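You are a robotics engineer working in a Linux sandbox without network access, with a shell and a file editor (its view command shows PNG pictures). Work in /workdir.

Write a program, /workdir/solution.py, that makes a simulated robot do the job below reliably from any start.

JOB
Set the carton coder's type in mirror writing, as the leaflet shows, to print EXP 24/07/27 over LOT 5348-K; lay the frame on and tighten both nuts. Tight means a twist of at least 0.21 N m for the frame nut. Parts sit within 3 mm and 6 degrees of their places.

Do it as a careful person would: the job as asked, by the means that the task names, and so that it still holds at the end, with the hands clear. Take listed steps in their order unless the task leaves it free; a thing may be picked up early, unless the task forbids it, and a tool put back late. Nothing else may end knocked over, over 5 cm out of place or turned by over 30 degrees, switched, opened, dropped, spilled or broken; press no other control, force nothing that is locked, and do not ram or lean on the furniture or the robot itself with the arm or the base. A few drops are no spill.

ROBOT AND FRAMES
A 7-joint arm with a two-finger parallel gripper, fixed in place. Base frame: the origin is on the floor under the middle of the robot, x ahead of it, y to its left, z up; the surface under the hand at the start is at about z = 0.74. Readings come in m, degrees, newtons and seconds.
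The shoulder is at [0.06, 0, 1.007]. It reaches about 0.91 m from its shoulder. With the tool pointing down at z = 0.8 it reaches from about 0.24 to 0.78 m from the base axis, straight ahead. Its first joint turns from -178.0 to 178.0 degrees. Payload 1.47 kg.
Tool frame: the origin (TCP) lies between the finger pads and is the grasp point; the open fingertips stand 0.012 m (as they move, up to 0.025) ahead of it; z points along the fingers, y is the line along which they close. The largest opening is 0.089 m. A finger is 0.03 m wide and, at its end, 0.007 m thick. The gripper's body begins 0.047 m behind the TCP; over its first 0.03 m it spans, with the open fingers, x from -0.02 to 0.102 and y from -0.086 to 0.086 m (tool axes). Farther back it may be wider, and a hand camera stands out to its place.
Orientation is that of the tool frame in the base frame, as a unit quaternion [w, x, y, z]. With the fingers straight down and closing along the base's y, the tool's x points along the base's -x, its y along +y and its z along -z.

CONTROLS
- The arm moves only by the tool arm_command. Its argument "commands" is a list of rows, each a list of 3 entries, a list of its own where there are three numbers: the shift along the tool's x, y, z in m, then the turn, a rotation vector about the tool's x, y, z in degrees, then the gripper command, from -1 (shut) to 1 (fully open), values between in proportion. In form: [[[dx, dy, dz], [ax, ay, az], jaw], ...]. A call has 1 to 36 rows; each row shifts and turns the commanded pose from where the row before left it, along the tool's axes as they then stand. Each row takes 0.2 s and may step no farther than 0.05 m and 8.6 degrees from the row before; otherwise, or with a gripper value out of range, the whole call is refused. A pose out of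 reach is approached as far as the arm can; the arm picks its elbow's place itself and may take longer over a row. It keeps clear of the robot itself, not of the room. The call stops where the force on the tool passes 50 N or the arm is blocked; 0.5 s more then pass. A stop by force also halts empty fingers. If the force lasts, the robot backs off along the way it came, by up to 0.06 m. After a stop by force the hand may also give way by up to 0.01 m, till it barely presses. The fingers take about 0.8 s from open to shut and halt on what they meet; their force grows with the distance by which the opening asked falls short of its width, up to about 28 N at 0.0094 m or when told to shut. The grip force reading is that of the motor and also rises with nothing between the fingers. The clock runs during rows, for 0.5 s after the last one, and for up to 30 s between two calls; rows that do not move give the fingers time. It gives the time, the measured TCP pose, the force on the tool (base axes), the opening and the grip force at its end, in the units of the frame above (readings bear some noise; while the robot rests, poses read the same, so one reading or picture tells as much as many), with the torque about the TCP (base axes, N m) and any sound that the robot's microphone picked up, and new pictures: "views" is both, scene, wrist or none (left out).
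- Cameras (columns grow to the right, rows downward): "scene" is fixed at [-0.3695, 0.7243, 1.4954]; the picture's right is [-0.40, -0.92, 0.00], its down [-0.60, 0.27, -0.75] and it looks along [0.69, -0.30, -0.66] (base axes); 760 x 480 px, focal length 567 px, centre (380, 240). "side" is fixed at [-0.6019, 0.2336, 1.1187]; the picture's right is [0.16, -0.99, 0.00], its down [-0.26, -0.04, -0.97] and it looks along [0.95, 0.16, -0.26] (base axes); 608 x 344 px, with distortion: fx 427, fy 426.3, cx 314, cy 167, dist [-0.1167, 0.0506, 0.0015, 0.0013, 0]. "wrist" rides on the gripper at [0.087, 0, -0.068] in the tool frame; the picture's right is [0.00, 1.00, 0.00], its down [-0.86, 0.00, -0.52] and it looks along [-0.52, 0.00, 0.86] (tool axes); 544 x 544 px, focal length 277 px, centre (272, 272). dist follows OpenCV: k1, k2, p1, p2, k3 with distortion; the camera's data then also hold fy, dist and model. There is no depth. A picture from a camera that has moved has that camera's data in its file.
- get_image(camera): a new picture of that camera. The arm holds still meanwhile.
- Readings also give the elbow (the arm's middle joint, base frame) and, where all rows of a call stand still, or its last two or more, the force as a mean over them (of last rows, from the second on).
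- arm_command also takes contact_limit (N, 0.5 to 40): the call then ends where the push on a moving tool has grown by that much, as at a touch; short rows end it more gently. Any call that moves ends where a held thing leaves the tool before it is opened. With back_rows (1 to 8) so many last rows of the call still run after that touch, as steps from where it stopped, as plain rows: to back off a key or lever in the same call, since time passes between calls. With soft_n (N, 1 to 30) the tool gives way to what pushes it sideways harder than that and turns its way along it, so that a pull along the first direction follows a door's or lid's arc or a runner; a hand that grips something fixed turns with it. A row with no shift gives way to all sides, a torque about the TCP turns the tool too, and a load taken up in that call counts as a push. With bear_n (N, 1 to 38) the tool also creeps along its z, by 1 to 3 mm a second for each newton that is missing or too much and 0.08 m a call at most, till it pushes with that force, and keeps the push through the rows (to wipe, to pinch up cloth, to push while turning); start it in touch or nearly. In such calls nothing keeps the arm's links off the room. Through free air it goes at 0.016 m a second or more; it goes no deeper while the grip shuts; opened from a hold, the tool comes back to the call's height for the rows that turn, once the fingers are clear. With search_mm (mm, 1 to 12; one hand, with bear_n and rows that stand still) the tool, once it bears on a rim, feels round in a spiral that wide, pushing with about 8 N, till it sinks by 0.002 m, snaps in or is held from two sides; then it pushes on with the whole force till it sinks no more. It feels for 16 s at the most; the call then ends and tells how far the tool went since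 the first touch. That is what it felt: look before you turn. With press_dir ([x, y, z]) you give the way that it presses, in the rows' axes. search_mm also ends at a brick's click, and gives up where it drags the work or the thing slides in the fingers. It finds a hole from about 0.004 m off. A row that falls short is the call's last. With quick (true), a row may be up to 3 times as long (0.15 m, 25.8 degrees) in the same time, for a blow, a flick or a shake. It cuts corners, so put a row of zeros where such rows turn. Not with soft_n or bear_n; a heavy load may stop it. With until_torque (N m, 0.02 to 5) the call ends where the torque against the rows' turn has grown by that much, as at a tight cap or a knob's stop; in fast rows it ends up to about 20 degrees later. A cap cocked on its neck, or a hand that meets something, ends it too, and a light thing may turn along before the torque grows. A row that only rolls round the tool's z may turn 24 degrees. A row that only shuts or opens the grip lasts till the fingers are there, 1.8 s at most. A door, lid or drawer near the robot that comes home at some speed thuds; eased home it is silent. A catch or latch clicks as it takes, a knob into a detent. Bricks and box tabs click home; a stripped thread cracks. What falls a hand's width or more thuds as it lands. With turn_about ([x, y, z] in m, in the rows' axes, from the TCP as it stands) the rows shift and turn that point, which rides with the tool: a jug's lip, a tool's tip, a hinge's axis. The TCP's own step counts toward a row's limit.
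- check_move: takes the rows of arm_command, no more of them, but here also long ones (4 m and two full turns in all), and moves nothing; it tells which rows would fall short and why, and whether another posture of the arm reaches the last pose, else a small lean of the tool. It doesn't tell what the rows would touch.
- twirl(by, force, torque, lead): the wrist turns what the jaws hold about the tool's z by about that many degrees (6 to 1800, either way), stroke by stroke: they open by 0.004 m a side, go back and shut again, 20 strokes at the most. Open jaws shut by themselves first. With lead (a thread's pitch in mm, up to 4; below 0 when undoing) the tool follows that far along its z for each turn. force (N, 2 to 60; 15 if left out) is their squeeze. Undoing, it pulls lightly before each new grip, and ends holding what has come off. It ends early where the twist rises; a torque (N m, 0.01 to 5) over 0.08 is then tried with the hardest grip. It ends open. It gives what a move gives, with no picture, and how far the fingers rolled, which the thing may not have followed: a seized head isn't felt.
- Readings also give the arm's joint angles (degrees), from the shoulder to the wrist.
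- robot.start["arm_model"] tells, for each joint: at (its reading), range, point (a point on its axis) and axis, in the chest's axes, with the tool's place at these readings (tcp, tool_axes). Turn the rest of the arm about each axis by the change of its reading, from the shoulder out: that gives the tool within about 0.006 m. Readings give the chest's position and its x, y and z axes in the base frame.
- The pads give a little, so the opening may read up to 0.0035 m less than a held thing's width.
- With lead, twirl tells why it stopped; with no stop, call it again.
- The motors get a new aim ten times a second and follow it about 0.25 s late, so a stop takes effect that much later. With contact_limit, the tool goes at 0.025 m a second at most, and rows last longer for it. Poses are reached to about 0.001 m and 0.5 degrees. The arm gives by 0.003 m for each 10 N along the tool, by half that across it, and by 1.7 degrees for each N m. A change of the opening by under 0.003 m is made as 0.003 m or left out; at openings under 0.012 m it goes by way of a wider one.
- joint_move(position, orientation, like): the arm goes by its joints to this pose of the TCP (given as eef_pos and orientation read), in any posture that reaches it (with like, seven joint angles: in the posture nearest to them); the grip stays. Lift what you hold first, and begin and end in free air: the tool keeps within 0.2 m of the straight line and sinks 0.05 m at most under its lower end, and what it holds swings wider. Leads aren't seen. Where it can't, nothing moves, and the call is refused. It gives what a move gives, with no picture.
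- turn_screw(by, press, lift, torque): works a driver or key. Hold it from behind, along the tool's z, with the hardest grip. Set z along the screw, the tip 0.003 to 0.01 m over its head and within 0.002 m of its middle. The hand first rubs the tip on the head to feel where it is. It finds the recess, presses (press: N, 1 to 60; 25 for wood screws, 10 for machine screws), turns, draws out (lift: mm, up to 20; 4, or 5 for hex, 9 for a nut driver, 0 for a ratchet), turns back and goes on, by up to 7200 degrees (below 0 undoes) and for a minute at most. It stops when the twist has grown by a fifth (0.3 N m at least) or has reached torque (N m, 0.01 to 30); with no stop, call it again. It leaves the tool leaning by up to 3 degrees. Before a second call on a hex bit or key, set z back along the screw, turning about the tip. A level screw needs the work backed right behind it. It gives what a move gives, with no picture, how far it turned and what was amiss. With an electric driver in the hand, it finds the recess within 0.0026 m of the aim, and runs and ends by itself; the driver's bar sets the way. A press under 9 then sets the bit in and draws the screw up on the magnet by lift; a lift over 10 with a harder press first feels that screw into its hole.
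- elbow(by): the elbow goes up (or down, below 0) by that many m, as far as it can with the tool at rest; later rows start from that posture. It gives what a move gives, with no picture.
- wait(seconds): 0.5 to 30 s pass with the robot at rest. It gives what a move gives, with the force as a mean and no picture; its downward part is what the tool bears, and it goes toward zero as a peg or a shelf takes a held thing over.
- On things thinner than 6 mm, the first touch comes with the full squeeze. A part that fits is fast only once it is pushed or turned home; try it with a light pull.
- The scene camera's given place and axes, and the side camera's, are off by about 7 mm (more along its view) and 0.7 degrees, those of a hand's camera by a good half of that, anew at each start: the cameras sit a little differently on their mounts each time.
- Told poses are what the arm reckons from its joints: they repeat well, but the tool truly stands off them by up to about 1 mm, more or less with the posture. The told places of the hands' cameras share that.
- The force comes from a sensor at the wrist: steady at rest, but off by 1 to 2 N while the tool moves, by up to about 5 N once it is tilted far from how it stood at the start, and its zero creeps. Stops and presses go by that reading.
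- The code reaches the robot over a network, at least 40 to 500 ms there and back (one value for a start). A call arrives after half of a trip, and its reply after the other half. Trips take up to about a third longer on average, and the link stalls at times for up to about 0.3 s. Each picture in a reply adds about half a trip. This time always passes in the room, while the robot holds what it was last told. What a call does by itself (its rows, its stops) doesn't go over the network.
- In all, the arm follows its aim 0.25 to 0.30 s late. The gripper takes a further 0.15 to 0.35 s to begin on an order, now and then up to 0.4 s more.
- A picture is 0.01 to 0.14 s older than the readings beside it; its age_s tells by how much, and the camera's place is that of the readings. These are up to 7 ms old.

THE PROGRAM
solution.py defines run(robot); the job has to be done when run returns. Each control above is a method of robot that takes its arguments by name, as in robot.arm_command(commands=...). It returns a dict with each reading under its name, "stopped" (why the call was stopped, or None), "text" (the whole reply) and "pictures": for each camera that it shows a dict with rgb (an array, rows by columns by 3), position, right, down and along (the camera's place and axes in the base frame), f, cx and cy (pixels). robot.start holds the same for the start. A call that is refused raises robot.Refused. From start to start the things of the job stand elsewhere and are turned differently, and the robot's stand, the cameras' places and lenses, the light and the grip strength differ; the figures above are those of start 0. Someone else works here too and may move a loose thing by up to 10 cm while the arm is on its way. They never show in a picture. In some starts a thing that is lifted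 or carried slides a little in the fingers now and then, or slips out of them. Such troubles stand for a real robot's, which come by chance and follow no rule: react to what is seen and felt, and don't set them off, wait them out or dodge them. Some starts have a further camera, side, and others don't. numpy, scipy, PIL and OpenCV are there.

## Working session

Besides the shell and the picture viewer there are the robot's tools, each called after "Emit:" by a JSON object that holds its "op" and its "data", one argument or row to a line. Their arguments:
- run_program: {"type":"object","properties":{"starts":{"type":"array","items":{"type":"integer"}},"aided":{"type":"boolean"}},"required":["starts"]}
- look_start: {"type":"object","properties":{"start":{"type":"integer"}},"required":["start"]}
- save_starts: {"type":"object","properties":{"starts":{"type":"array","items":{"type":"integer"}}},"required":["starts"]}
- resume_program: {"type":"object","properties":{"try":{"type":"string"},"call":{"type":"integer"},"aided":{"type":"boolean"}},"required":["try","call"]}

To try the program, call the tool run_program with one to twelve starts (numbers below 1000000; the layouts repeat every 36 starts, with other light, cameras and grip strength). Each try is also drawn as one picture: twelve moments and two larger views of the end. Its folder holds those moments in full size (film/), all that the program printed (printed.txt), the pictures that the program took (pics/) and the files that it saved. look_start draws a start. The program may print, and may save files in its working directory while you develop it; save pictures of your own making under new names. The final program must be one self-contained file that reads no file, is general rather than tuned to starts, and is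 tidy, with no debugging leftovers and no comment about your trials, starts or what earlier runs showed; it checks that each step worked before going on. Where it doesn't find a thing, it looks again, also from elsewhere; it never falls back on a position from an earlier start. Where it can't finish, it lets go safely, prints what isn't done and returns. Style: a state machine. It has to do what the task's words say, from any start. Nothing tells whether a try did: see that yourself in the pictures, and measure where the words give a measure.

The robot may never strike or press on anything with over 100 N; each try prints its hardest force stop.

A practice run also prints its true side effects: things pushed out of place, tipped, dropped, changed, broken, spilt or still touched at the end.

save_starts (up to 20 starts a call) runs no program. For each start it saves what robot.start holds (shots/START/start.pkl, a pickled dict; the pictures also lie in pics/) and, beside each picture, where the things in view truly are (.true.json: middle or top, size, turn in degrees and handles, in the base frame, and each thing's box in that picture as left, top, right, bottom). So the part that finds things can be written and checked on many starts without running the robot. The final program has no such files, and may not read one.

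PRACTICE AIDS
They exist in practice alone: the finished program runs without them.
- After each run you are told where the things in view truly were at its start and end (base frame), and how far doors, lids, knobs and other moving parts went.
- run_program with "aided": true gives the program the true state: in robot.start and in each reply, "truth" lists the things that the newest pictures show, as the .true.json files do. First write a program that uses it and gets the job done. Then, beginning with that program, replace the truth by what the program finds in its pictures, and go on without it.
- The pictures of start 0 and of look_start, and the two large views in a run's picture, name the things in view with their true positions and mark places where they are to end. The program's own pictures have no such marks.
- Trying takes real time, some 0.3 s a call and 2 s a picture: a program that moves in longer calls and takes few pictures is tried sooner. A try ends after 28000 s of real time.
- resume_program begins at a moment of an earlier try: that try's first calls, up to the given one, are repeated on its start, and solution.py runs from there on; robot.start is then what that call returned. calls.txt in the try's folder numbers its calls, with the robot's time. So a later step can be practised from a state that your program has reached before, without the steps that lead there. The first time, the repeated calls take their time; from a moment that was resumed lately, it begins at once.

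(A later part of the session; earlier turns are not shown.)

```bash
cd /workdir && cat src/6_arm.py && cat src/dev.py
```

```text
# --------------------------------------------------------------------------------------------
# The arm

def jaw_for(opening):
    return float(np.clip(2 * opening / FULL_OPENING - 1, -1.0, 1.0))


class Arm:
    """Moves the tool through poses, and keeps the last reading and the pose last commanded."""

    MAX_ROWS = 36

    def __init__(self, robot):
        self.robot, self.start = robot, robot.start
        self.mount = Mount(robot.start)
        self.jaw = 1.0
        self.tint = None
        self.slipped_at = None      # where a held part left the fingers
        self.note(robot.start, resting=True)

    def note(self, reading, resting=False):
        self.reading = reading
        self.pose = tool_pose(reading)
        if "left the tool" in (reading.get("stopped") or ""):
            self.slipped_at = self.pose
        if resting:
            self.aim = self.pose.copy()

    @property
    def opening(self):
        return self.reading["width"]

    @property
    def holding(self):
        return self.jaw == -1.0 and self.opening > 0.006 and self.slipped_at is None

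    @staticmethod
    def way(start, goal, winding, pace, stride):
        """Poses from start to goal, turning the way that the last joint has room for."""
        (first, first_tilt), (last, last_tilt) = split_axes(start), split_axes(goal)
        swing = wrap(last - first)
        expected = winding + wrap(azimuth(goal[:3, 3]) - azimuth(start[:3, 3])) - swing
        if abs(swing) > 20 and abs(expected) > 180:
            swing += 360 * np.sign(expected)
            expected = wrap(expected)
        shift = goal[:3, 3] - start[:3, 3]
        angle = np.hypot(swing, np.linalg.norm(last_tilt - first_tilt))
        count = int(np.ceil(max(np.linalg.norm(shift) / pace, angle / stride, 1.0)))
        keep_off = min(radius(start[:3, 3]), radius(goal[:3, 3]), 0.3)
        poses = []
        for t in np.arange(1, count + 1) / count:
            place = start[:3, 3] + t * shift
            place += direction(azimuth(place)) * max(keep_off - radius(place), 0.0)
            poses.append(pose_of(place, turn(first_tilt + t * (last_tilt - first_tilt)) @ tool_axes(first + t * swing)))
        return poses, expected

    def path(self, goals, pace, stride=7.0, rest=0):
        """The poses that lead through the goals in steps of that length and angle, and the rows for them."""
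        poses, winding = [self.aim], self.reading["joint angles"][6]
        for goal in goals:
            leg, winding = self.way(poses[-1], goal, winding, pace, stride)
            poses += leg
        poses += [poses[-1]] * rest
        steps = [inverse(a) @ b for a, b in zip(poses, poses[1:])]
        return poses, [[step[:3, 3].tolist(), turn_vector(step).tolist(), self.jaw] for step in steps]

    def can_visit(self, *tools):
        """Whether the arm can go down to each of these poses in turn."""
        goals = [shifted(self.aim, UP * max(TRAVEL_Z - self.aim[2, 3], 0.0))]
        for tool in tools:
            over = shifted(tool, UP * max(TRAVEL_Z - tool[2, 3], 0.0))
            goals += [over, tool, over]
        try:
            return "fall short" not in self.robot.check_move(commands=self.path(goals, 0.15, 28.0)[1])["text"]
        except self.robot.Refused:
            return False

    def move(self, *goals, pace=0.036, opening=None, touch=None, rest=0, views=None):
        """Goes through the poses; with touch (N) it stops at a touch. True if it wasn't stopped."""
        if opening is not None:
            self.jaw = jaw_for(opening)
        poses, rows = self.path(goals, pace, rest=rest)
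        for first in range(0, len(rows), self.MAX_ROWS):
            last = min(first + self.MAX_ROWS, len(rows))
            options = {"contact_limit": touch} if touch else {}
            if views and last == len(rows):
                options["views"] = views
            self.note(self.robot.arm_command(commands=rows[first:last], **options))
            short = "out of reach" in self.reading["text"]
            if self.reading["stopped"] or short:
                light = touch and not short
                self.aim = self.nearest_on(poses[first:last + 1]) if light else self.pose.copy()
                return False
            self.aim = poses[last]
        return True

    def nearest_on(self, poses):
        """The pose on the way through these poses that lies nearest to the tool."""
        options = []
        for a, b in zip(poses, poses[1:]):
            leg = b[:3, 3] - a[:3, 3]
            part = np.clip((self.pose[:3, 3] - a[:3, 3]) @ leg / max(leg @ leg, 1e-12), 0.0, 1.0)
            options.append(shifted(a, part * leg) @ pose_of(axes=turn(part * turn_vector(inverse(a) @ b))))
        return min(options, key=lambda pose: np.linalg.norm(pose[:3, 3] - self.pose[:3, 3]))

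    def look(self, *goals, **options):
        """Goes through the poses, comes to rest and takes a picture."""
        self.move(*goals, rest=2, views="wrist", **options)
        if "wrist" not in self.reading["pictures"]:
            self.move(rest=2, views="wrist")
        miss = inverse(self.aim) @ self.pose
        if abs(miss[:3, 3]).max() > 0.0009 or abs(turn_vector(miss)).max() > 0.45:
            self.aim = self.aim @ pose_of(0.7 * miss[:3, 3], turn(0.7 * turn_vector(miss)))
        picture = WristPicture(self.reading, self.mount, self.tint)
        self.tint = picture.tint
        return picture

    def route(self, goal):
        """The poses that lead to the goal over everything on the bench."""
        height = max(TRAVEL_Z, goal[2, 3])
        rise = [shifted(self.aim, UP * (height - self.aim[2, 3]))] if self.aim[2, 3] < height - 0.005 else []
        over = [shifted(goal, UP * (height - goal[2, 3]))] if goal[2, 3] < height - 0.005 else []
        return rise + over + [goal]

    def raise_by(self, rise, **options):
        return self.move(shifted(self.aim, UP * rise), **options)

    def settle(self, goal, point=(0.0, 0.0, 0.0)):
        """Corrects by the readings where a point of the tool is; the arm follows its aim only to a millimetre."""
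        for tolerance in (0.0004, 0.0005, 0.0006, 0.0007):
            miss = apply(goal, point) - apply(self.pose, point)
            if np.linalg.norm(miss[:2]) < tolerance:
                break
            self.move(shifted(self.aim, 0.8 * miss * (1.0, 1.0, 0.0)), rest=1)

    def set_opening(self, opening):
        """Opens or shuts the fingers and waits for them."""
        self.move(opening=opening, rest=1)
        self.slipped_at = None

    def feel_in(self, force):
        """Presses down and feels round in a spiral until the part in hand sinks into its place."""
        self.note(self.robot.arm_command(commands=[[[0.0] * 3, [0.0] * 3, self.jaw]] * 5, bear_n=force, search_mm=3,
                                         press_dir=(-UP @ self.pose[:3, :3]).tolist()), resting=True)

    def screw(self):
        """Screws on what the fingers are round, for up to a minute. True if it stood fast against the full twist."""
        self.note(self.robot.twirl(by=1800, force=15, torque=TIGHTENING_TWIST, lead=THREAD_PITCH), resting=True)
        self.jaw = jaw_for(self.opening)
        return "torque asked for" in (self.reading["stopped"] or "") and abs(self.reading["fingers rolled"]) < 8

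    def jump(self, goal, like=None):
        """Goes by the joints to a pose in free air, in the posture given or else in an upright one. False if it can't."""
        bearing = azimuth(goal[:3, 3])
        x, y, z, w = Rotation.from_matrix(goal[:3, :3]).as_quat()
        like = like or [bearing, 10.0, 0.0, 100.0, 0.0, 70.0, wrap(bearing - split_axes(goal)[0])]
        try:
            self.note(self.robot.joint_move(position=goal[:3, 3].tolist(), like=[float(angle) for angle in like],
                                            orientation=[float(v) for v in (w, x, y, z)]), resting=True)
        except self.robot.Refused:
            log("NOTE refused", like)
            return False
        self.aim = self.aim if self.reading["stopped"] else goal.copy()
        return not self.reading["stopped"]

    def pose_at(self, angles):
        """The tool's pose at these joint angles."""
        model, pose = self.start["arm_model"], np.eye(4)
        for angle, at, point, axis in zip(angles, model["at"], model["point"], model["axis"]):
            hinge = pose_of(np.add(point, self.start["chest position"]))
            pose = pose @ hinge @ pose_of(axes=turn(np.multiply(axis, angle - at))) @ inverse(hinge)
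        return pose @ tool_pose(self.start)

    def unwind(self, bearing, allowed):
        """If the arm's links have rolled by more than is allowed, draws it in upright, facing this way. True if so."""
        _, _, upper_roll, _, lower_roll, bend, _ = self.reading["joint angles"]
        if self.holding or max(abs(upper_roll), abs(lower_roll)) < allowed and bend > 0:
            return False
        log("NOTE unwind", self.reading["joint angles"])
        self.move(*self.route(pose_of(SHOULDER + 0.38 * direction(bearing), self.aim[:3, :3])))
        base, _, upper_roll, _, lower_roll, _, spin = self.reading["joint angles"]
        upright = [bearing, -20, 0, 125, 0, 75, 0]
        if not self.jump(self.pose_at(upright), upright):
            wrist_straight = [base, -20 * np.cos(np.radians(upper_roll)), upper_roll, 125, lower_roll, 0, spin]
            for angles in (wrist_straight, upright[:5] + [0, 0], upright):
                self.jump(self.pose_at(angles), angles)
        log("NOTE unwound", self.reading["joint angles"])
        return True


# ---- development only
import pickle, time, os, traceback, copy as _copy
T0 = time.time()
SNAPS = []
CALLS = [0]
def _fmt(x):
    if isinstance(x, np.ndarray) and x.shape == (4, 4):
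        return "<%s|%s>" % (" ".join("%.1f" % v for v in x[:3, 3] * 1e3), " ".join("%.2f" % v for v in turn_vector(x)))
    if isinstance(x, Part):
        return "%s%s t%.2f" % (x.label, _fmt(x.pose), x.trust)
    if isinstance(x, Grip):
        h, t = split_axes(x.hold)
        return "grip(h%.0f l%.0f z%.0f o%.0f %s)" % (h, np.linalg.norm(t), x.hold[2, 3] * 1e3, x.opening * 1e3, "D" if x.direct else "relay w%.0f f%.2f" % (x.width * 1e3, x.firmness))
    if isinstance(x, float):
        return "%.4f" % x
    return str(x)
LOG = []
def log(*a):
    LOG.append("[%d] " % CALLS[0] + " ".join(_fmt(x) for x in a))
def snap(job, tag, picture=None):
    if picture is None:
        if not EXTRA: return
        job.arm.look()
    r = {k: v for k, v in job.arm.reading.items()}
    SNAPS.append(dict(tag=tag, call=CALLS[0], reading=r, label=job.step.label if job.steps else None, seat=job.step.seat if job.steps else None, hold=job.grip.hold.copy() if job.grip else None,
                      mount=(job.arm.mount.told, job.arm.mount.pose.copy()), holder=job.bench.holder, fitted=[(p.label, p.pose) for p in job.bench.fitted], loose=[(p.label, p.pose) for p in job.bench.loose], bare=np.packbits(job.bench.bare), tint=job.arm.tint))
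class Proxy:
    def __init__(self, robot): self.r = robot
    def __getattr__(self, n):
        v = getattr(self.r, n)
        if n in ("start", "Refused"): return v
        def f(*a, **k):
            CALLS[0] += 1
            o = v(*a, **k)
            if n != "check_move":
                extra = [l for l in o["text"].split("\n") if l.split(":")[0] not in ("clock", "eef_pos", "orientation", "force", "mean force", "wrist_torque", "width", "grip_force", "joint angles", "elbow", "joints allow a turn about the tool's z of", "chest position", "chest axes") and "changed by as much as was asked" not in l and l.strip()]
                if extra: log("  +", n, " / ".join(extra)[:400])
            elif "every row is in reach" not in o["text"]:
                log("  ? check", o["text"].replace("\n", " / ")[:200])
            return o
        return f
def _state(job):
    P = lambda l: [(p.label, p.pose, p.trust) for p in l]
    return dict(call=CALLS[0], left=len(job.steps), mount=(job.arm.mount.told, job.arm.mount.pose), aim=job.arm.aim, jaw=job.arm.jaw, holder=job.bench.holder,
                loose=P(job.bench.loose), fitted=P(job.bench.fitted), bare=job.bench.bare, tint=job.arm.tint, start={k: job.arm.start[k] for k in ("arm_model", "chest position", "eef_pos", "orientation")})
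def run(robot):
    states = []
    if RESUME:
        st = [s for s in pickle.load(open("/workdir/runs/%s/states.pkl" % RESUME[0], "rb")) if s["call"] == RESUME[1]][0]
        if "wrist" not in robot.start["pictures"]:
            robot.start = robot.arm_command(commands=[[[0, 0, 0], [0, 0, 0], st["jaw"]]], views="wrist"); CALLS[0] += 1
    job = Job(Proxy(robot))
    state = job.find_holder
    if RESUME:
        CALLS[0] += st["call"]
        job.arm.mount.told, job.arm.mount.pose = st["mount"]; job.arm.aim = st["aim"]; job.arm.jaw = st["jaw"]; job.arm.tint = st["tint"]; job.arm.start = st.get("start")
        job.bench = Bench(st["holder"]); job.bench.bare = st["bare"]
        job.bench.loose = [Part(*p) for p in st["loose"]]; job.bench.fitted = [Part(*p) for p in st["fitted"]]
        job.steps = job.steps[len(job.steps) - st["left"]:]
        state = job.choose
    if LABELS:
        job.steps = [Step(l, [s for s in job_steps() if s.label == l][0].seat) for l in LABELS]
    drops = dict(DROPS); rng = np.random.default_rng(int(robot.start["pictures"]["wrist"]["rgb"].sum()) % 100000)
    if DROPS:
        global MOST_TRIES, STATIONS
        MOST_TRIES = 8; STATIONS = STATIONS[10:17:3]
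    try:
        while state:
            try:
                if state.__name__ == "deliver" and drops.get(job.step.label, 0):
                    drops[job.step.label] -= 1
                    arm = job.arm; goal = job.seat_for(job.grip, job.bench.holder) @ job.grip.hold; goal[2, 3] = TRAVEL_Z
                    poses, _ = arm.way(arm.aim, goal, arm.reading["joint angles"][6], 0.036, 7.0)
                    k = max(len(poses) - int(rng.integers(3, 7)), 0); poses = [arm.aim] + poses
                    rows = [[t[:3, 3].tolist(), turn_vector(t).tolist(), -1.0 if i < k else 0.0] for i, t in enumerate(inverse(a) @ b for a, b in zip(poses, poses[1:]))]
                    arm.jaw = 0.0; arm.note(job.robot.arm_command(commands=rows[-36:]), resting=True); arm.set_opening(0.045)
                    log("NOTE drop", job.step.label, poses[min(k + 2, len(poses) - 1)])
                    state = job.lose(poses[min(k + 2, len(poses) - 1)])
                elif state.__name__ == "deliver" and LABELS and job.step.label == "nut":
                    at = job.put_down(); log("NOTE nut ok"); job.steps.pop(0); job.bench.loose.append(Part("nut", at, .5)); state = job.choose
                if state.__name__ == "inspect" and LABELS: break
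                if state.__name__ == "choose":
                    states.append(_state(job))
                    if STOP and len(job.steps) <= STOP: break
                log("==", state.__name__, job.step.label if job.steps else "", "clock %.0f real %.0f" % (job.arm.reading["clock"], time.time() - T0))
                state = state()
            except GiveUp as reason:
                log("GIVEUP", reason)
                job.give_up(reason); state = None
    except Exception:
        log(traceback.format_exc()); print(traceback.format_exc()[-600:])
    finally:
        open("log.txt", "w").write("\n".join(LOG) + "\n")
        pickle.dump(SNAPS, open("snaps.pkl", "wb")); pickle.dump(states, open("states.pkl", "wb"))
        print("left", len(job.steps), "real %.0f" % (time.time() - T0))
```

```bash
cd /workdir && ls runs/027_start39 && tail -40 runs/027_start39/log.txt | cut -c1-400 && tail -30 runs/027_start39/calls.txt | cut -c1-400
```

```text
calls.txt
film
film.png
log.txt
pics
printed.txt
snaps.pkl
solution.py
states.pkl
[249] lowered 0.0001 True [  0.4   0.5 -31.9]
[249] == let_go K clock 481 real 421
[251] sits 0.9569 K
[251] == choose blank clock 484 real 424
[251] == approach blank clock 484 real 424
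[253] approach blank<318.5 -155.2 772.0|0.00 0.00 -48.00> t0.26 blank<318.2 -156.2 772.0|0.00 0.00 -49.38> t0.54 grip(h0 l0 z8 o38 D) None [-29.0, -18.7, -2.0, 161.0, -1.3, 37.9, 18.3]
[253] == take blank clock 488 real 427
[256] shut 0.0180 0.0180 <0.3 -0.3 -0.2|-0.26 -0.01 0.01>
[258] == deliver blank clock 495 real 432
[259] held 1.0000 <-0.0 0.0 -0.1|0.00 0.00 0.00>
[259] holder 0.7024 59 <0.7 0.3 -0.2|0.00 0.01 -0.02>
[263] lowered -0.0003 True [ -0.2  -0.4 -32.3]
[263] == let_go blank clock 506 real 442
[265] sits 0.8226 blank 0.0003
[265] == choose frame clock 509 real 445
[265] == approach frame clock 509 real 445
[267] approach frame<523.5 -321.0 745.6|-0.00 -0.00 -133.00> t0.47 frame<523.7 -321.2 746.0|-0.00 -0.00 -132.93> t0.57 grip(h90 l0 z20 o86 D) None [-19.5, 29.6, -17.1, 104.3, 11.1, 48.0, 1.0]
[267] == take frame clock 513 real 448
[270] shut 0.0701 0.0700 <0.7 -0.6 -0.2|-0.19 -0.17 0.04>
[272] == deliver frame clock 521 real 454
[273] held 0.8421 <-0.1 0.4 -0.2|-0.52 -0.15 0.03>
[275] lowered -0.0002 True [-0.3  0.1 -6.2]
[275] == let_go frame clock 529 real 464
[277] sits 0.6856 frame 0.0011
[277] == choose nut clock 532 real 468
[277] == approach nut clock 532 real 468
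[279] collar 0.7753 0.3866
[279] approach nut<386.1 -103.1 756.0|0.00 0.00 0.00> t0.41 nut<386.8 -103.3 756.0|0.00 0.00 0.00> t0.54 grip(h-18 l0 z12 o42 D) None [-4.2, -8.5, -13.9, 154.2, -3.5, 34.1, 2.4]
[279] == take nut clock 535 real 470
[282] shut 0.0279 0.0270 <-0.1 0.5 0.1|0.11 -0.02 -0.06>
[284] == deliver nut clock 542 real 476
[285] held 0.9796 <-0.1 -0.0 0.3|0.00 0.00 0.00>
[287] lowered 0.0058 True [  0.    0.  -10.2]
[287] == tighten nut clock 549 real 485
[288]   + twirl fingers rolled: 1060.0 / strokes: 7
[289]   + twirl fingers rolled: 900.0 / strokes: 6
[290]   + twirl fingers rolled: 206.0 / strokes: 4 / stopped: the twist at the wrist rose to the torque asked for
[291]   + twirl fingers rolled: 0.0 / strokes: 2 / stopped: the twist at the wrist rose to the torque asked for
[291] tight 0.0034
[291] GIVEUP a nut binds before it is down
263 506.2 s arm_command
264 507.5 s arm_command
265 508.9 s arm_command
266 509.0 s check_move
267 513.1 s arm_command
268 514.0 s arm_command
269 516.4 s arm_command
270 518.4 s arm_command
271 519.6 s arm_command
272 520.6 s arm_command
273 522.6 s arm_command
274 525.2 s arm_command
275 529.2 s arm_command
276 530.4 s arm_command
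277 531.8 s arm_command
278 532.4 s check_move
279 534.6 s arm_command
280 535.5 s arm_command
281 538.0 s arm_command
282 539.9 s arm_command
283 541.1 s arm_command
284 542.2 s arm_command
285 544.4 s arm_command
286 547.1 s arm_command
287 549.0 s arm_command
288 613.5 s twirl
289 676.2 s twirl
290 711.6 s twirl
291 724.3 s twirl
292 725.5 s arm_command
```

```bash
cd /workdir && for r in runs/027_* ; do echo $r; grep -E "lowered|twirl|tight|felt" $r/log.txt | tail -16 | grep -A12 -E "lowered 0.00[4-9]" | cut -c1-140; done; cat runs/027_start39/printed.txt | tail -20 | cut -c1-300
```

```text
runs/027_start39
[287] lowered 0.0058 True [  0.    0.  -10.2]
[287] == tighten nut clock 549 real 485
[288]   + twirl fingers rolled: 1060.0 / strokes: 7
[289]   + twirl fingers rolled: 900.0 / strokes: 6
[290]   + twirl fingers rolled: 206.0 / strokes: 4 / stopped: the twist at the wrist rose to the torque asked for
[291]   + twirl fingers rolled: 0.0 / strokes: 2 / stopped: the twist at the wrist rose to the torque asked for
[291] tight 0.0034
runs/027_start52
[313] lowered 0.0057 True [ -0.3   0.1 -10.3]
[313] == tighten nut clock 608 real 506
[314]   + twirl fingers rolled: 1060.0 / strokes: 7
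[315]   + twirl fingers rolled: 900.0 / strokes: 6
[316]   + twirl fingers rolled: 206.0 / strokes: 4 / stopped: the twist at the wrist rose to the torque asked for
[317]   + twirl fingers rolled: 1.0 / strokes: 2 / stopped: the twist at the wrist rose to the torque asked for
[317] tight -0.0004
[332] lowered 0.0059 True [ -0.5   0.  -10.1]
[332] == tighten nut clock 810 real 785
[333]   + twirl fingers rolled: 1060.0 / strokes: 7
[334]   + twirl fingers rolled: 900.0 / strokes: 6
[335]   + twirl fingers rolled: 206.0 / strokes: 4 / stopped: the twist at the wrist rose to the torque asked for
[336]   + twirl fingers rolled: 1.0 / strokes: 2 / stopped: the twist at the wrist rose to the torque asked for
[336] tight 0.0015
runs/027_start53
[328] lowered 0.0060 True [ -0.2  -0.1 -10. ]
[328] == tighten nut clock 654 real 537
[329]   + twirl fingers rolled: 1090.0 / strokes: 7
[330]   + twirl fingers rolled: 900.0 / strokes: 6
[331]   + twirl fingers rolled: 182.0 / strokes: 4 / stopped: the twist at the wrist rose to the torque asked for
[332]   + twirl fingers rolled: 1.0 / strokes: 2 / stopped: the twist at the wrist rose to the torque asked for
[332] tight -0.0003
[347] lowered 0.0060 True [  0.2   0.1 -10. ]
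[347] == tighten nut clock 854 real 798
[348]   + twirl fingers rolled: 1080.0 / strokes: 7
[349]   + twirl fingers rolled: 900.0 / strokes: 6
[350]   + twirl fingers rolled: 182.0 / strokes: 4 / stopped: the twist at the wrist rose to the torque asked for
[351]   + twirl fingers rolled: 1.0 / strokes: 2 / stopped: the twist at the wrist rose to the torque asked for
[351] tight -0.0003
runs/027_start55
[344] lowered 0.0059 True [ -0.1  -0.3 -10.1]
[344] == tighten nut clock 786 real 805
[345]   + twirl fingers rolled: 1050.0 / strokes: 7
[346]   + twirl fingers rolled: 910.0 / strokes: 6
[347]   + twirl fingers rolled: 222.0 / strokes: 4 / stopped: the twist at the wrist rose to the torque asked for
[348]   + twirl fingers rolled: 1.0 / strokes: 2 / stopped: the twist at the wrist rose to the torque asked for
[348] tight -0.0001
Not finished: a nut binds before it is down. Not in place: nut, nut
left 2 real 737
```

```bash
cd /workdir && cat src/5_parts.py && cat tmp/strip.py
```

```text
# --------------------------------------------------------------------------------------------
# The nuts and the frame

def nut_edges(pose, picture):
    """The rim of the nut's top, its foot where that shows, and the rim of its bore."""
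    eye = apply(inverse(pose), picture.camera[:3, 3])
    rim = Edges.circle(np.zeros(3), NUT_RADIUS, COLOUR, 48)
    rim.kind[rim.outward @ eye > NUT_RADIUS + 0.2 * eye[2]] = DARKER
    rim = rim.select(abs(rim.outward @ eye - NUT_RADIUS - 0.1 * eye[2]) > 0.1 * eye[2])
    return Edges.join([rim, Edges.circle(np.zeros(3), NUT_BORE, BRIGHTER, 16)])


def nut_wire(pose, picture):
    """All the edges that show of a nut that lies in any way."""
    eye = apply(inverse(pose), picture.camera[:3, 3])
    lines = []
    for z, size, facing in ((0.0, NUT_RADIUS, 1), (-HEAD_HEIGHT, NUT_RADIUS, -1), (-NUT_HEIGHT, COLLAR_RADIUS, -1),
                            (0.0, NUT_BORE, 1), (-NUT_HEIGHT, NUT_BORE, -1)):
        ring = Edges.circle(UP * z, size, COLOUR, round(size / 0.0003))
        lines.append(ring.select((facing * (eye[2] - z) > 0) | (ring.outward @ eye > size) & (size > NUT_BORE)))
    if np.hypot(*eye[:2]) > 0.3 * abs(eye[2]):
        for side, (top, bottom, size) in product((1, -1), ((0.0, HEAD_HEIGHT, NUT_RADIUS),
                                                           (HEAD_HEIGHT, NUT_HEIGHT, COLLAR_RADIUS))):
            outward = direction(np.degrees(np.arctan2(eye[1], eye[0]) + side * np.arccos(size / np.hypot(*eye[:2]))))
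            lines.append(Edges.line(size * outward - UP * top, size * outward - UP * bottom, outward, spacing=0.0017))
    edges = Edges.join(lines)
    share = (-HEAD_HEIGHT - edges.points[:, 2:]) / (eye[2] - edges.points[:, 2:])
    crossing = edges.points + share * (eye - edges.points)
    return edges.select((edges.points[:, 2] > -HEAD_HEIGHT - 1e-6) | (share[:, 0] < 0)
                        | (np.linalg.norm(crossing[:, :2], axis=1) > NUT_RADIUS))


def collar_down(picture, pose):
    """Whether the nut with its bore's rim at this pose stands the right way up."""
    flipped = pose @ pose_of(-UP * NUT_HEIGHT, turn((0.0, 180.0, 0.0)))
    right, wrong = (fit_edges([picture], nut_wire, way, (3, 3, 0, 0, 0, 0), (4.0, 2.0)) for way in (pose, flipped))
    log("collar", right.share, wrong.share)
    return right.share > wrong.share + 0.1


def bores(picture, plane, extent):
    """The points of the plane where a black spot lies in the middle of an even, dark grey disc."""
    step = 0.001
    pixels = picture.top_view(plane, (extent, extent), step)
    size = np.linalg.norm(grid((0.011, 0.011), step), axis=-1)
    spot, disc = (np.float32(area / area.sum()) for area in (size < 0.0023, abs(size - 0.0083) < 0.0028))
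    view = picture.sample(picture.grey, pixels)
    mean = cv2.filter2D(view, -1, disc) + 1e-3
    spread = np.sqrt(abs(cv2.filter2D(view ** 2, -1, disc) - mean ** 2))
    tinge = cv2.filter2D(picture.sample(abs(picture.red) + abs(picture.blue) + 1 - picture.clear, pixels), -1, disc)
    score = 1 - (cv2.filter2D(view, -1, spot) + 2 * spread) / mean
    score[(mean < 0.12) | (mean > 0.85) | (tinge > 0.25)] = 0.0
    return [apply(plane, (x, y, 0.0)) for x, y, _, _ in peaks(score, step, 0.25, 0.008)]


def find_nuts(picture, floor, around=None):
    """The nuts that lie flat in a picture, or only those close around a point."""
    eye = picture.camera[:3, 3]
    plane = pose_of((eye[0], eye[1], BENCH_Z + NUT_HEIGHT) if around is None else around)
    found = []
    for point in bores(picture, plane, min(1.1 * (eye[2] - BENCH_Z), 0.3) if around is None else 0.03):
        z = floor(picture, point) + NUT_HEIGHT
        fit = fit_edges([picture], nut_edges, pose_of(along_ray(eye, point, z)), (3, 3, 0, 0, 0, 0), (3.0, 2.0))
        if fit.share > 0.6 and fit.count > 24 and collar_down(picture, fit.pose):
            found.append(Part("nut", fit.pose, picture.favours(fit.pose) * fit.share))
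    return found


def steel(picture):
    return (picture.red > -0.09) & (abs(picture.red - picture.blue) < 0.14) & (picture.bright > 0.55)


def frame_edges(pose, picture):
    """The edges of the frame's top: its rim, its windows and its holes."""
    lines = []
    for (hx, hy), y, sense in ((HOLDER_HALF, 0.0, 1), (WINDOW_HALF, ROW_Y, -1), (WINDOW_HALF, -ROW_Y, -1)):
        for s in (-1, 1):
            lines += [Edges.line((-hx + 0.003, y + s * hy, 0), (hx - 0.003, y + s * hy, 0), (0, s * sense, 0), spacing=0.005),
                      Edges.line((s * hx, y - hy + 0.002, 0), (s * hx, y + hy - 0.002, 0), (s * sense, 0, 0), spacing=0.002)]
    for s in (-1, 1):
        hole = Edges.circle(np.array([s * STUD_X, 0.0, 0.0]), FRAME_HOLE, count=8)
        hole.outward *= -1
        lines.append(hole)
    edges = Edges.join(lines)
    handle = [((-HANDLE_HALF[0], -HANDLE_HALF[1], 0.0), (*HANDLE_HALF, HANDLE_HEIGHT))]
    return edges.select(~hidden(edges.points, apply(inverse(pose), picture.camera[:3, 3]), handle))


def frame_outline(pose, picture):
    edges = frame_edges(pose, picture)
    edges.kind[:] = DARKER
    return edges


def fit_frame(picture, pose):
    """The frame that lies level near this pose, or None."""
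    rough = fit_edges([picture.painted(steel)], frame_outline, pose, (8, 8, 0, 0, 0, 4), (10.0, 5.0, 3.0))
    fit = fit_edges([picture], frame_edges, rough.pose, (3, 3, 0.5, 0, 0, 2), (3.0, 2.0, 1.5))
    if fit.share < 0.7 or fit.count < 120:
        return None
    return Part("frame", fit.pose, picture.favours(fit.pose) * fit.share * min(fit.count / 300, 1.0))


def find_frame(picture, upright):
    """The frame, if it lies on the bench in this picture, with its yaw near to 'upright'."""
    step, eye = 0.004, picture.camera[:3, 3]
    plane = pose_of((eye[0], eye[1], BENCH_Z + FRAME_THICKNESS))
    view = picture.sample((picture.mask(steel) - 0.5) * picture.clear, picture.top_view(plane, (0.4, 0.4), step))

    def pattern(points):
        plate = in_rectangle(points, HOLDER_HALF, step)
        windows = sum(in_rectangle(points, WINDOW_HALF, step, (0.0, y)) for y in (ROW_Y, -ROW_Y))
        return contrast(plate - windows, in_rectangle(points, np.add(HOLDER_HALF, 0.01), step) - plate + windows)

    score, yaw = match_turned(view, step, pattern, 0.18, upright + np.arange(-90.0, 90.0, 3.0))
    for x, y, row, column in peaks(score, step, 0.45, 0.05)[:1]:
        return fit_frame(picture, plane @ level_pose(x, y, 0.0, yaw[row, column]))
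    return None


# --------------------------------------------------------------------------------------------
# A part in the hand or in its seat

def held_edges(label, pose, picture):
    """The edges of a block or nut that show in the gap between the fingers."""
    if label == "nut":
        eye = apply(inverse(pose), picture.camera[:3, 3])
        foot = Edges.circle(-UP * HEAD_HEIGHT, NUT_RADIUS, COLOUR, 72)
        rim = Edges.circle(np.zeros(3), NUT_RADIUS, COLOUR, 72)
        edges = Edges.join([foot.select(foot.outward @ eye > NUT_RADIUS), rim.select(rim.outward @ eye < 0)])
    else:
        edges = block_edges(block_width(label), pose, picture)
    return edges.select(abs(apply(inverse(picture.tool) @ pose, edges.points)[:, 1]) < picture.opening / 2 - 0.002)


def fit_held(picture, label, pose):
    """The pose of the part in hand, which may have slid down from the one given."""
    if label == "frame":
        starts = [pose @ pose_of(-UP * drop, turn((tilt, 0, 0))) for drop in (0.0, 0.003) for tilt in (0, -5, 5)]
        fits = [fit_edges([picture], frame_edges, start, (0.5, 1.5, 3, 5, 0.5, 0.5), (5.0, 3.0, 1.5)) for start in starts]
    else:
        view = copy(picture)
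        view.clear = np.ones_like(picture.clear)
        fits = [fit_edges([view], partial(held_edges, label), shifted(pose, -UP * drop), (0.15, 0.15, 1.5, 0, 0, 0), (2.0, 1.5))
                for drop in np.arange(0.0, 0.009, 0.0015)]
    if label in GLYPHS:
        for fit in fits:
            fit.share = (fit.share + 2 * glyph_match(picture, fit.pose, label)) / 3
    return max(fits, key=lambda fit: fit.share - 20 * np.linalg.norm(fit.pose[:3, 3] - pose[:3, 3]))


def sits_in(picture, label, seat):
    """Whether a picture shows the part sitting in this seat."""
    if label in GLYPHS:
        log("sits", glyph_match(picture, seat, label), label)
        return picture.shows(seat[:3, 3])[0] and glyph_match(picture, seat, label) > 0.72
    model = {"nut": nut_edges, "frame": frame_edges}.get(label, face_edges)
    fit = fit_edges([picture], model, seat, (1, 1, 0, 0, 0, 0.3), (3.0, 2.0, 1.5))
    log("sits", fit.share, label, apart(fit.pose, seat))
    if label == "blank" and read_face(picture, seat, WIDE, 0.0)[0] != label:
        return False
    return fit.share > 0.45 and apart(fit.pose, seat) < 0.002
import sys,re
for l in open(sys.argv[1]):
    if not re.match(r'\s*(log|snap)\(',l): sys.stdout.write(l)
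```

```bash
cd /workdir && grep -E "tight |binds|GIVEUP" runs/01[5-9]*/log.txt runs/02*/log.txt | cut -c1-120 | head -50; ls runs/027_start39/film; sed -n 1,60p tmp/v1.py
```

```text
runs/016_start37/log.txt:[321] GIVEUP a nut doesn't come tight
runs/016_start38/log.txt:[326] tight -0.0004
runs/016_start38/log.txt:[391] tight -0.0007
runs/016_start40/log.txt:[154] GIVEUP the part '/' wasn't found
runs/016_start41/log.txt:[297] tight 0.0093
runs/016_start41/log.txt:[297] GIVEUP a nut binds before it is down
runs/016_start42/log.txt:[319] tight -0.0008
runs/016_start42/log.txt:[342] tight 0.0032
runs/016_start42/log.txt:[342] GIVEUP a nut binds before it is down
runs/016_start44/log.txt:[373] tight 0.0001
runs/016_start44/log.txt:[403] GIVEUP the part 'nut' wasn't found
runs/016_start45/log.txt:[347] tight -0.0002
runs/016_start45/log.txt:[369] tight -0.0011
runs/016_start46/log.txt:[352] tight 0.0025
runs/016_start46/log.txt:[377] tight 0.0023
runs/016_start47/log.txt:[350] tight 0.0009
runs/016_start47/log.txt:[379] tight -0.0015
runs/016_start48/log.txt:[320] tight -0.0008
runs/016_start48/log.txt:[346] tight -0.0002
runs/016_start49/log.txt:[343] GIVEUP a nut doesn't come tight
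runs/016_start51/log.txt:[318] tight -0.0011
runs/016_start51/log.txt:[360] tight 0.0013
runs/018_start28/log.txt:[361] GIVEUP the part '4' couldn't be put in place
runs/018_start3/log.txt:[58] GIVEUP there is no way to take hold of the part 'EXP'
runs/019_start0/log.txt:[48] GIVEUP there is no way to take hold of the part '0'
runs/019_start0/log.txt:[64] GIVEUP there is no way to take hold of the part 'LOT'
runs/019_start0/log.txt:[77] GIVEUP there is no way to take hold of the part '5'
runs/019_start0/log.txt:[90] GIVEUP there is no way to take hold of the part '3'
runs/019_start0/log.txt:[144] GIVEUP there is no way to take hold of the part '8'
runs/019_start0/log.txt:[214] GIVEUP there is no way to take hold of the part 'blank'
runs/019_start0/log.txt:[247] GIVEUP there is no way to take hold of the part 'nut'
runs/019_start0/log.txt:[288] GIVEUP the part 'nut' couldn't be put in place
runs/019_start14/log.txt:[40] GIVEUP the part 'EXP' wasn't found
runs/019_start14/log.txt:[60] GIVEUP there is no way to take hold of the part '0'
runs/019_start14/log.txt:[84] GIVEUP there is no way to take hold of the part '5'
runs/019_start14/log.txt:[118] GIVEUP the part '3' wasn't found
runs/019_start14/log.txt:[149] GIVEUP the part '8' wasn't found
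runs/019_start14/log.txt:[155] GIVEUP the part '-' wasn't found
runs/019_start14/log.txt:[161] GIVEUP the part 'K' wasn't found
runs/019_start14/log.txt:[167] GIVEUP the part 'blank' wasn't found
runs/019_start14/log.txt:[178] GIVEUP the part 'nut' wasn't found
runs/019_start14/log.txt:[183] GIVEUP the part 'nut' wasn't found
runs/019_start28/log.txt:[52] GIVEUP there is no way to take hold of the part 'EXP'
runs/019_start28/log.txt:[114] GIVEUP there is no way to take hold of the part 'LOT'
runs/019_start28/log.txt:[127] GIVEUP there is no way to take hold of the part '5'
runs/019_start28/log.txt:[180] GIVEUP there is no way to take hold of the part '8'
runs/019_start28/log.txt:[190] GIVEUP there is no way to take hold of the part '-'
runs/019_start28/log.txt:[203] GIVEUP there is no way to take hold of the part 'K'
runs/019_start28/log.txt:[248] GIVEUP there is no way to take hold of the part 'blank'
runs/019_start3/log.txt:[58] GIVEUP there is no way to take hold of the part 'EXP'
00_0s.png
01_25s.png
02_56s.png
03_94s.png
04_130s.png
05_162s.png
06_216s.png
07_268s.png
08_335s.png
09_414s.png
10_541s.png
11_726s.png
from dev import *
run=sys.argv[1]; tags=sys.argv[2].split(','); lo=int(sys.argv[3]); hi=int(sys.argv[4])
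S=[s for s in snaps(run) if s['tag'] in tags and lo<=s['call']<=hi]
ims=[]
for s in S[:12]:
    p=pic(s); im=u8(p.rgb); cv2.putText(im,'%s %d'%(s['tag'],s['call']),(5,20),0,0.7,(0,0,255),2); ims.append(im)
sheet(ims,4 if len(ims)>6 else 3,'/workdir/tmp/v1.png',float(sys.argv[5]) if len(sys.argv)>5 else 0.8)
```

View /workdir/runs/027_start39/film.png

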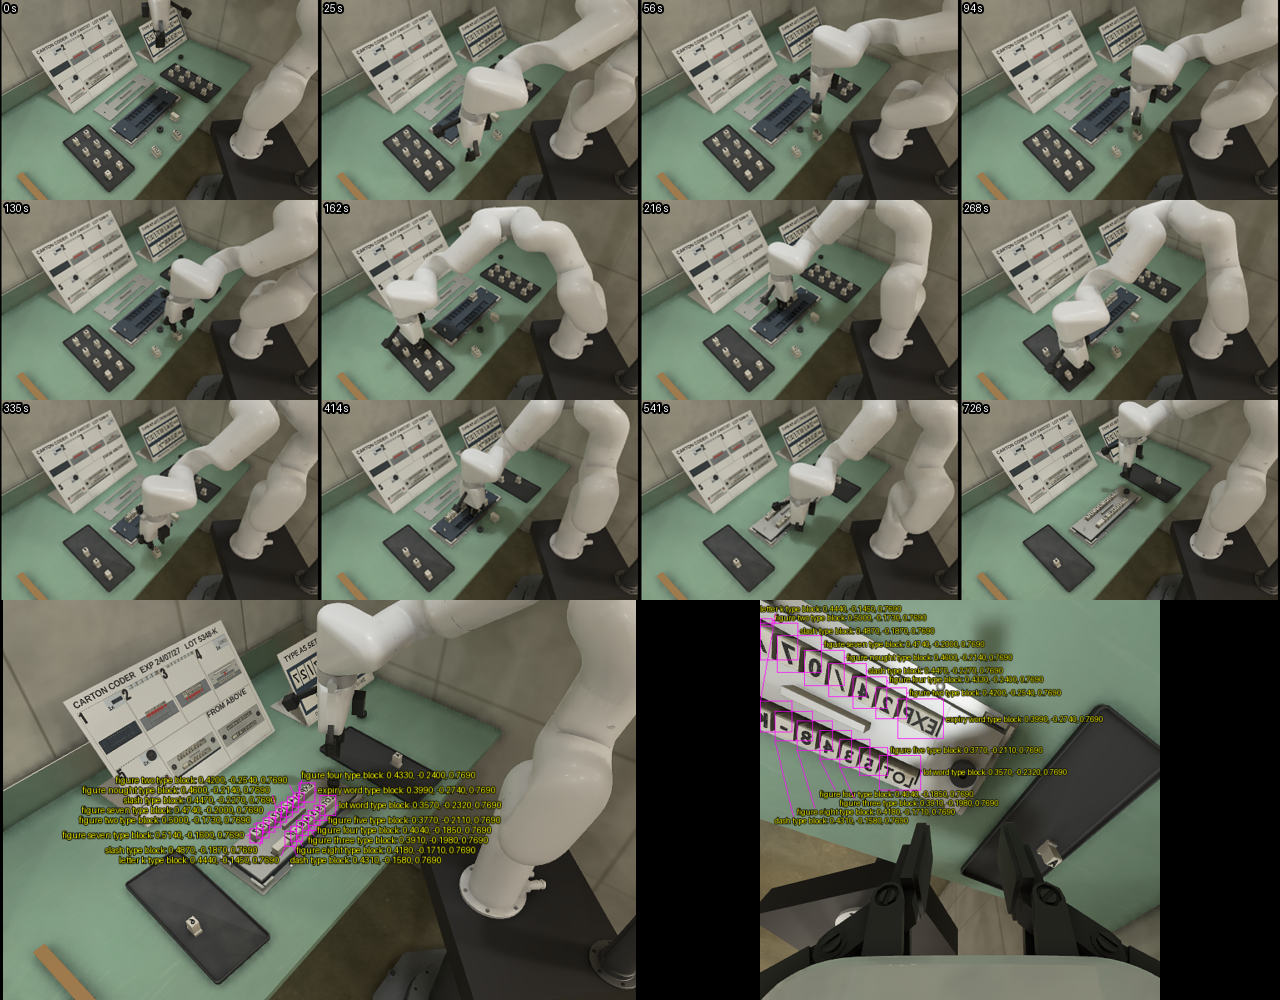

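```bash
cd /workdir && tail -22 runs/016_start41/log.txt | cut -c1-260; echo; grep -B14 -A3 "tight 0.0032" runs/016_start42/log.txt | cut -c1-200; grep -h -B8 "tight 0.002" runs/016_start46/log.txt | cut -c1-200
```

```text
[259] held 0.7581 <-0.3 -0.7 -0.3|-0.45 -0.14 0.21>
[263] lowered -0.0003 True [ 0.5  1.  -6.3]
[263] == let_go frame clock 626 real 708
[265] sits 0.7143
[265] == choose nut clock 629 real 713
[265] == approach nut clock 629 real 713
[266] approach nut<258.6 246.1 756.0|0.00 0.00 0.00> t0.38 nut<260.6 244.1 756.0|0.00 0.00 0.00> t0.57 grip(h51 l0 z12 o42 D)
[266] == take nut clock 632 real 715
[269] shut 0.0281 0.0270 <0.5 0.2 0.1|0.20 -0.16 0.17>
[272] == deliver nut clock 643 real 727
[273] held 0.5098 <-0.1 0.1 -0.1|0.00 0.00 0.00>
[275] lowered 0.0059 True [  0.5   0.2 -10.1]
[275] == tighten nut clock 652 real 740
[276]   + twirl fingers rolled: 1090.0 / strokes: 7
[277]   + twirl fingers rolled: 900.0 / strokes: 6
[278]   + twirl fingers rolled: 183.0 / strokes: 4 / stopped: the twist at the wrist rose to the torque asked for
[283]   + twirl fingers rolled: 2.0 / strokes: 2 / stopped: the twist at the wrist rose to the torque asked for
[288]   + twirl fingers rolled: 1.0 / strokes: 2 / stopped: the twist at the wrist rose to the torque asked for
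[293]   + twirl fingers rolled: 1.0 / strokes: 2 / stopped: the twist at the wrist rose to the torque asked for
[296]   + arm_command stopped in row 12: the torque grew by the amount asked; the commanded pose is now the measured one
[297] tight 0.0093
[297] GIVEUP a nut binds before it is down

[321] sits 0.8793
[321] == choose nut clock 723 real 1005
[321] == approach nut clock 723 real 1005
[322] approach nut<125.7 385.9 756.0|0.00 0.00 0.00> t0.44 nut<125.4 386.5 756.0|0.00 0.00 0.00> t0.61 grip(h40 l0 z12 o42 D)
[322] == take nut clock 728 real 1009
[325] shut 0.0272 0.0270 <-0.3 -0.3 0.4|0.11 0.04 -0.16>
[328] == deliver nut clock 736 real 1018
[329] held 0.5106 <-0.0 0.1 -0.2|0.00 0.00 0.00>
[335] lowered 0.0079 True [-0.4 -0.  -8.1]
[335] == tighten nut clock 746 real 1034
[336]   + twirl fingers rolled: 1070.0 / strokes: 7
[337]   + twirl fingers rolled: 900.0 / strokes: 6
[338]   + twirl fingers rolled: 363.0 / strokes: 5 / stopped: the twist at the wrist rose to the torque asked for
[341]   + arm_command stopped in row 3: the torque grew by the amount asked; the commanded pose is now the measured one
[342] tight 0.0032
[342] GIVEUP a nut binds before it is down
[330] == tighten nut clock 722 real 944
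[331]   + twirl fingers rolled: 1090.0 / strokes: 7
[332]   + twirl fingers rolled: 900.0 / strokes: 6
[333]   + twirl fingers rolled: 133.0 / strokes: 4 / stopped: the twist at the wrist rose to the torque asked for
[338]   + twirl fingers rolled: 1.0 / strokes: 2 / stopped: the twist at the wrist rose to the torque asked for
[343]   + twirl fingers rolled: 1.0 / strokes: 2 / stopped: the twist at the wrist rose to the torque asked for
[348]   + twirl fingers rolled: 1.0 / strokes: 2 / stopped: the twist at the wrist rose to the torque asked for
[351]   + arm_command stopped in row 12: the torque grew by the amount asked; the commanded pose is now the measured one
[352] tight 0.0025
--
[362] held 0.5098 <0.1 -0.0 0.1|0.00 0.00 0.00>
[365] lowered 0.0056 True [ -0.5  -0.3 -10.4]
[365] == tighten nut clock 987 real 1526
[366]   + twirl fingers rolled: 1070.0 / strokes: 7
[367]   + twirl fingers rolled: 900.0 / strokes: 6
[368]   + twirl fingers rolled: 206.0 / strokes: 4 / stopped: the twist at the wrist rose to the torque asked for
[373]   + twirl fingers rolled: 87.0 / strokes: 4 / stopped: the twist at the wrist rose to the torque asked for
[376]   + arm_command stopped in row 12: the torque grew by the amount asked; the commanded pose is now the measured one
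[377] tight 0.0023
```

```bash
cd /workdir && awk -F'[][]' '$2>=158 && $2<=196' runs/027_start52/log.txt | cut -c1-260; cd tmp && python3 v1.py 027_start52 missed,search,hover,examine 160 196
```

```text
[158] sits 0.9408 2
[158] == choose 7 clock 312 real 246
[158] == approach 7 clock 312 real 246
[160] approach 7<658.9 273.8 776.0|0.00 0.00 -46.11> t0.44 7<659.8 273.8 776.0|0.00 0.00 -46.42> t0.58 grip(h180 l0 z8 o38 D) None [6.1, 48.5, 29.0, 73.5, -23.9, 63.9, -96.6]
[160] == take 7 clock 316 real 249
[163] shut 0.0180 0.0180 <0.5 0.5 1.2|0.15 0.06 0.25>
[165] == deliver 7 clock 324 real 255
[166] held 0.7313 <0.0 -0.0 -0.3|0.00 0.00 0.00>
[166] holder 0.6667 94 <0.4 0.1 -0.0|0.00 -0.00 -0.06>
[169] lowered 0.0001 True [ -0.2   0.5 -31.9]
[169] == let_go 7 clock 335 real 266
[171] sits 0.9678 7
[171] == choose LOT clock 338 real 269
[171] == approach LOT clock 338 real 269
[173] approach LOT<358.0 125.3 772.0|-0.00 -0.00 -104.71> t0.43 None grip(h180 l0 z8 o38 D) None [-0.8, -15.5, 25.0, 157.3, 11.2, 37.3, -60.6]
[173] LOST <358.0 125.3 772.0|-0.00 -0.00 -104.71>
[173] == search LOT clock 342 real 272
[175] sits -0.0069 LOT
[175] collar 0.8876 0.4545
[175] == choose LOT clock 346 real 276
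[175] == approach LOT clock 346 real 276
[177] approach LOT<357.9 125.4 772.0|-0.00 -0.00 -103.88> t0.50 None grip(h180 l0 z8 o38 D) None [-2.0, -15.6, 26.4, 156.9, 11.2, 37.9, -61.4]
[177] LOST <357.9 125.4 772.0|-0.00 -0.00 -103.88>
[177] == search LOT clock 351 real 279
[179] sits 0.0050 LOT
[179] collar 0.9101 0.4793
[179] == choose LOT clock 354 real 283
[179] == approach LOT clock 354 real 283
[181] approach LOT<358.0 125.1 772.0|-0.00 -0.00 -104.94> t0.51 None grip(h180 l0 z8 o38 D) None [-3.8, -15.6, 28.1, 156.8, 11.8, 37.8, -60.9]
[181] LOST <358.0 125.1 772.0|-0.00 -0.00 -104.94>
[181] == search LOT clock 359 real 286
[183] sits 0.0513 LOT
[183] collar 0.9101 0.4959
[183] == choose LOT clock 363 real 289
[183] == approach LOT clock 363 real 289
[186] approach LOT<357.6 125.4 772.0|-0.00 -0.00 -104.79> t0.50 LOT<357.9 125.4 772.0|-0.00 -0.00 -105.00> t0.58 grip(h180 l0 z14 o30 D) None [-4.5, -17.0, 29.0, 156.4, 12.5, 39.6, -61.5]
[186] == take LOT clock 368 real 293
[189] shut 0.0180 0.0180 <0.6 0.0 0.1|0.19 -0.43 -0.14>
[191] == deliver LOT clock 376 real 299
[192] held 0.6690 <0.0 0.0 -0.4|0.00 0.00 0.00>
[192] holder 0.9097 131 <-0.0 -0.0 0.1|-0.00 -0.00 0.01>
[194] lowered -0.0003 True [  0.3   0.5 -32.3]
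[194] == let_go LOT clock 384 real 309
[196] sits 0.9276 LOT
[196] == choose 5 clock 388 real 312
[196] == approach 5 clock 388 real 312
```

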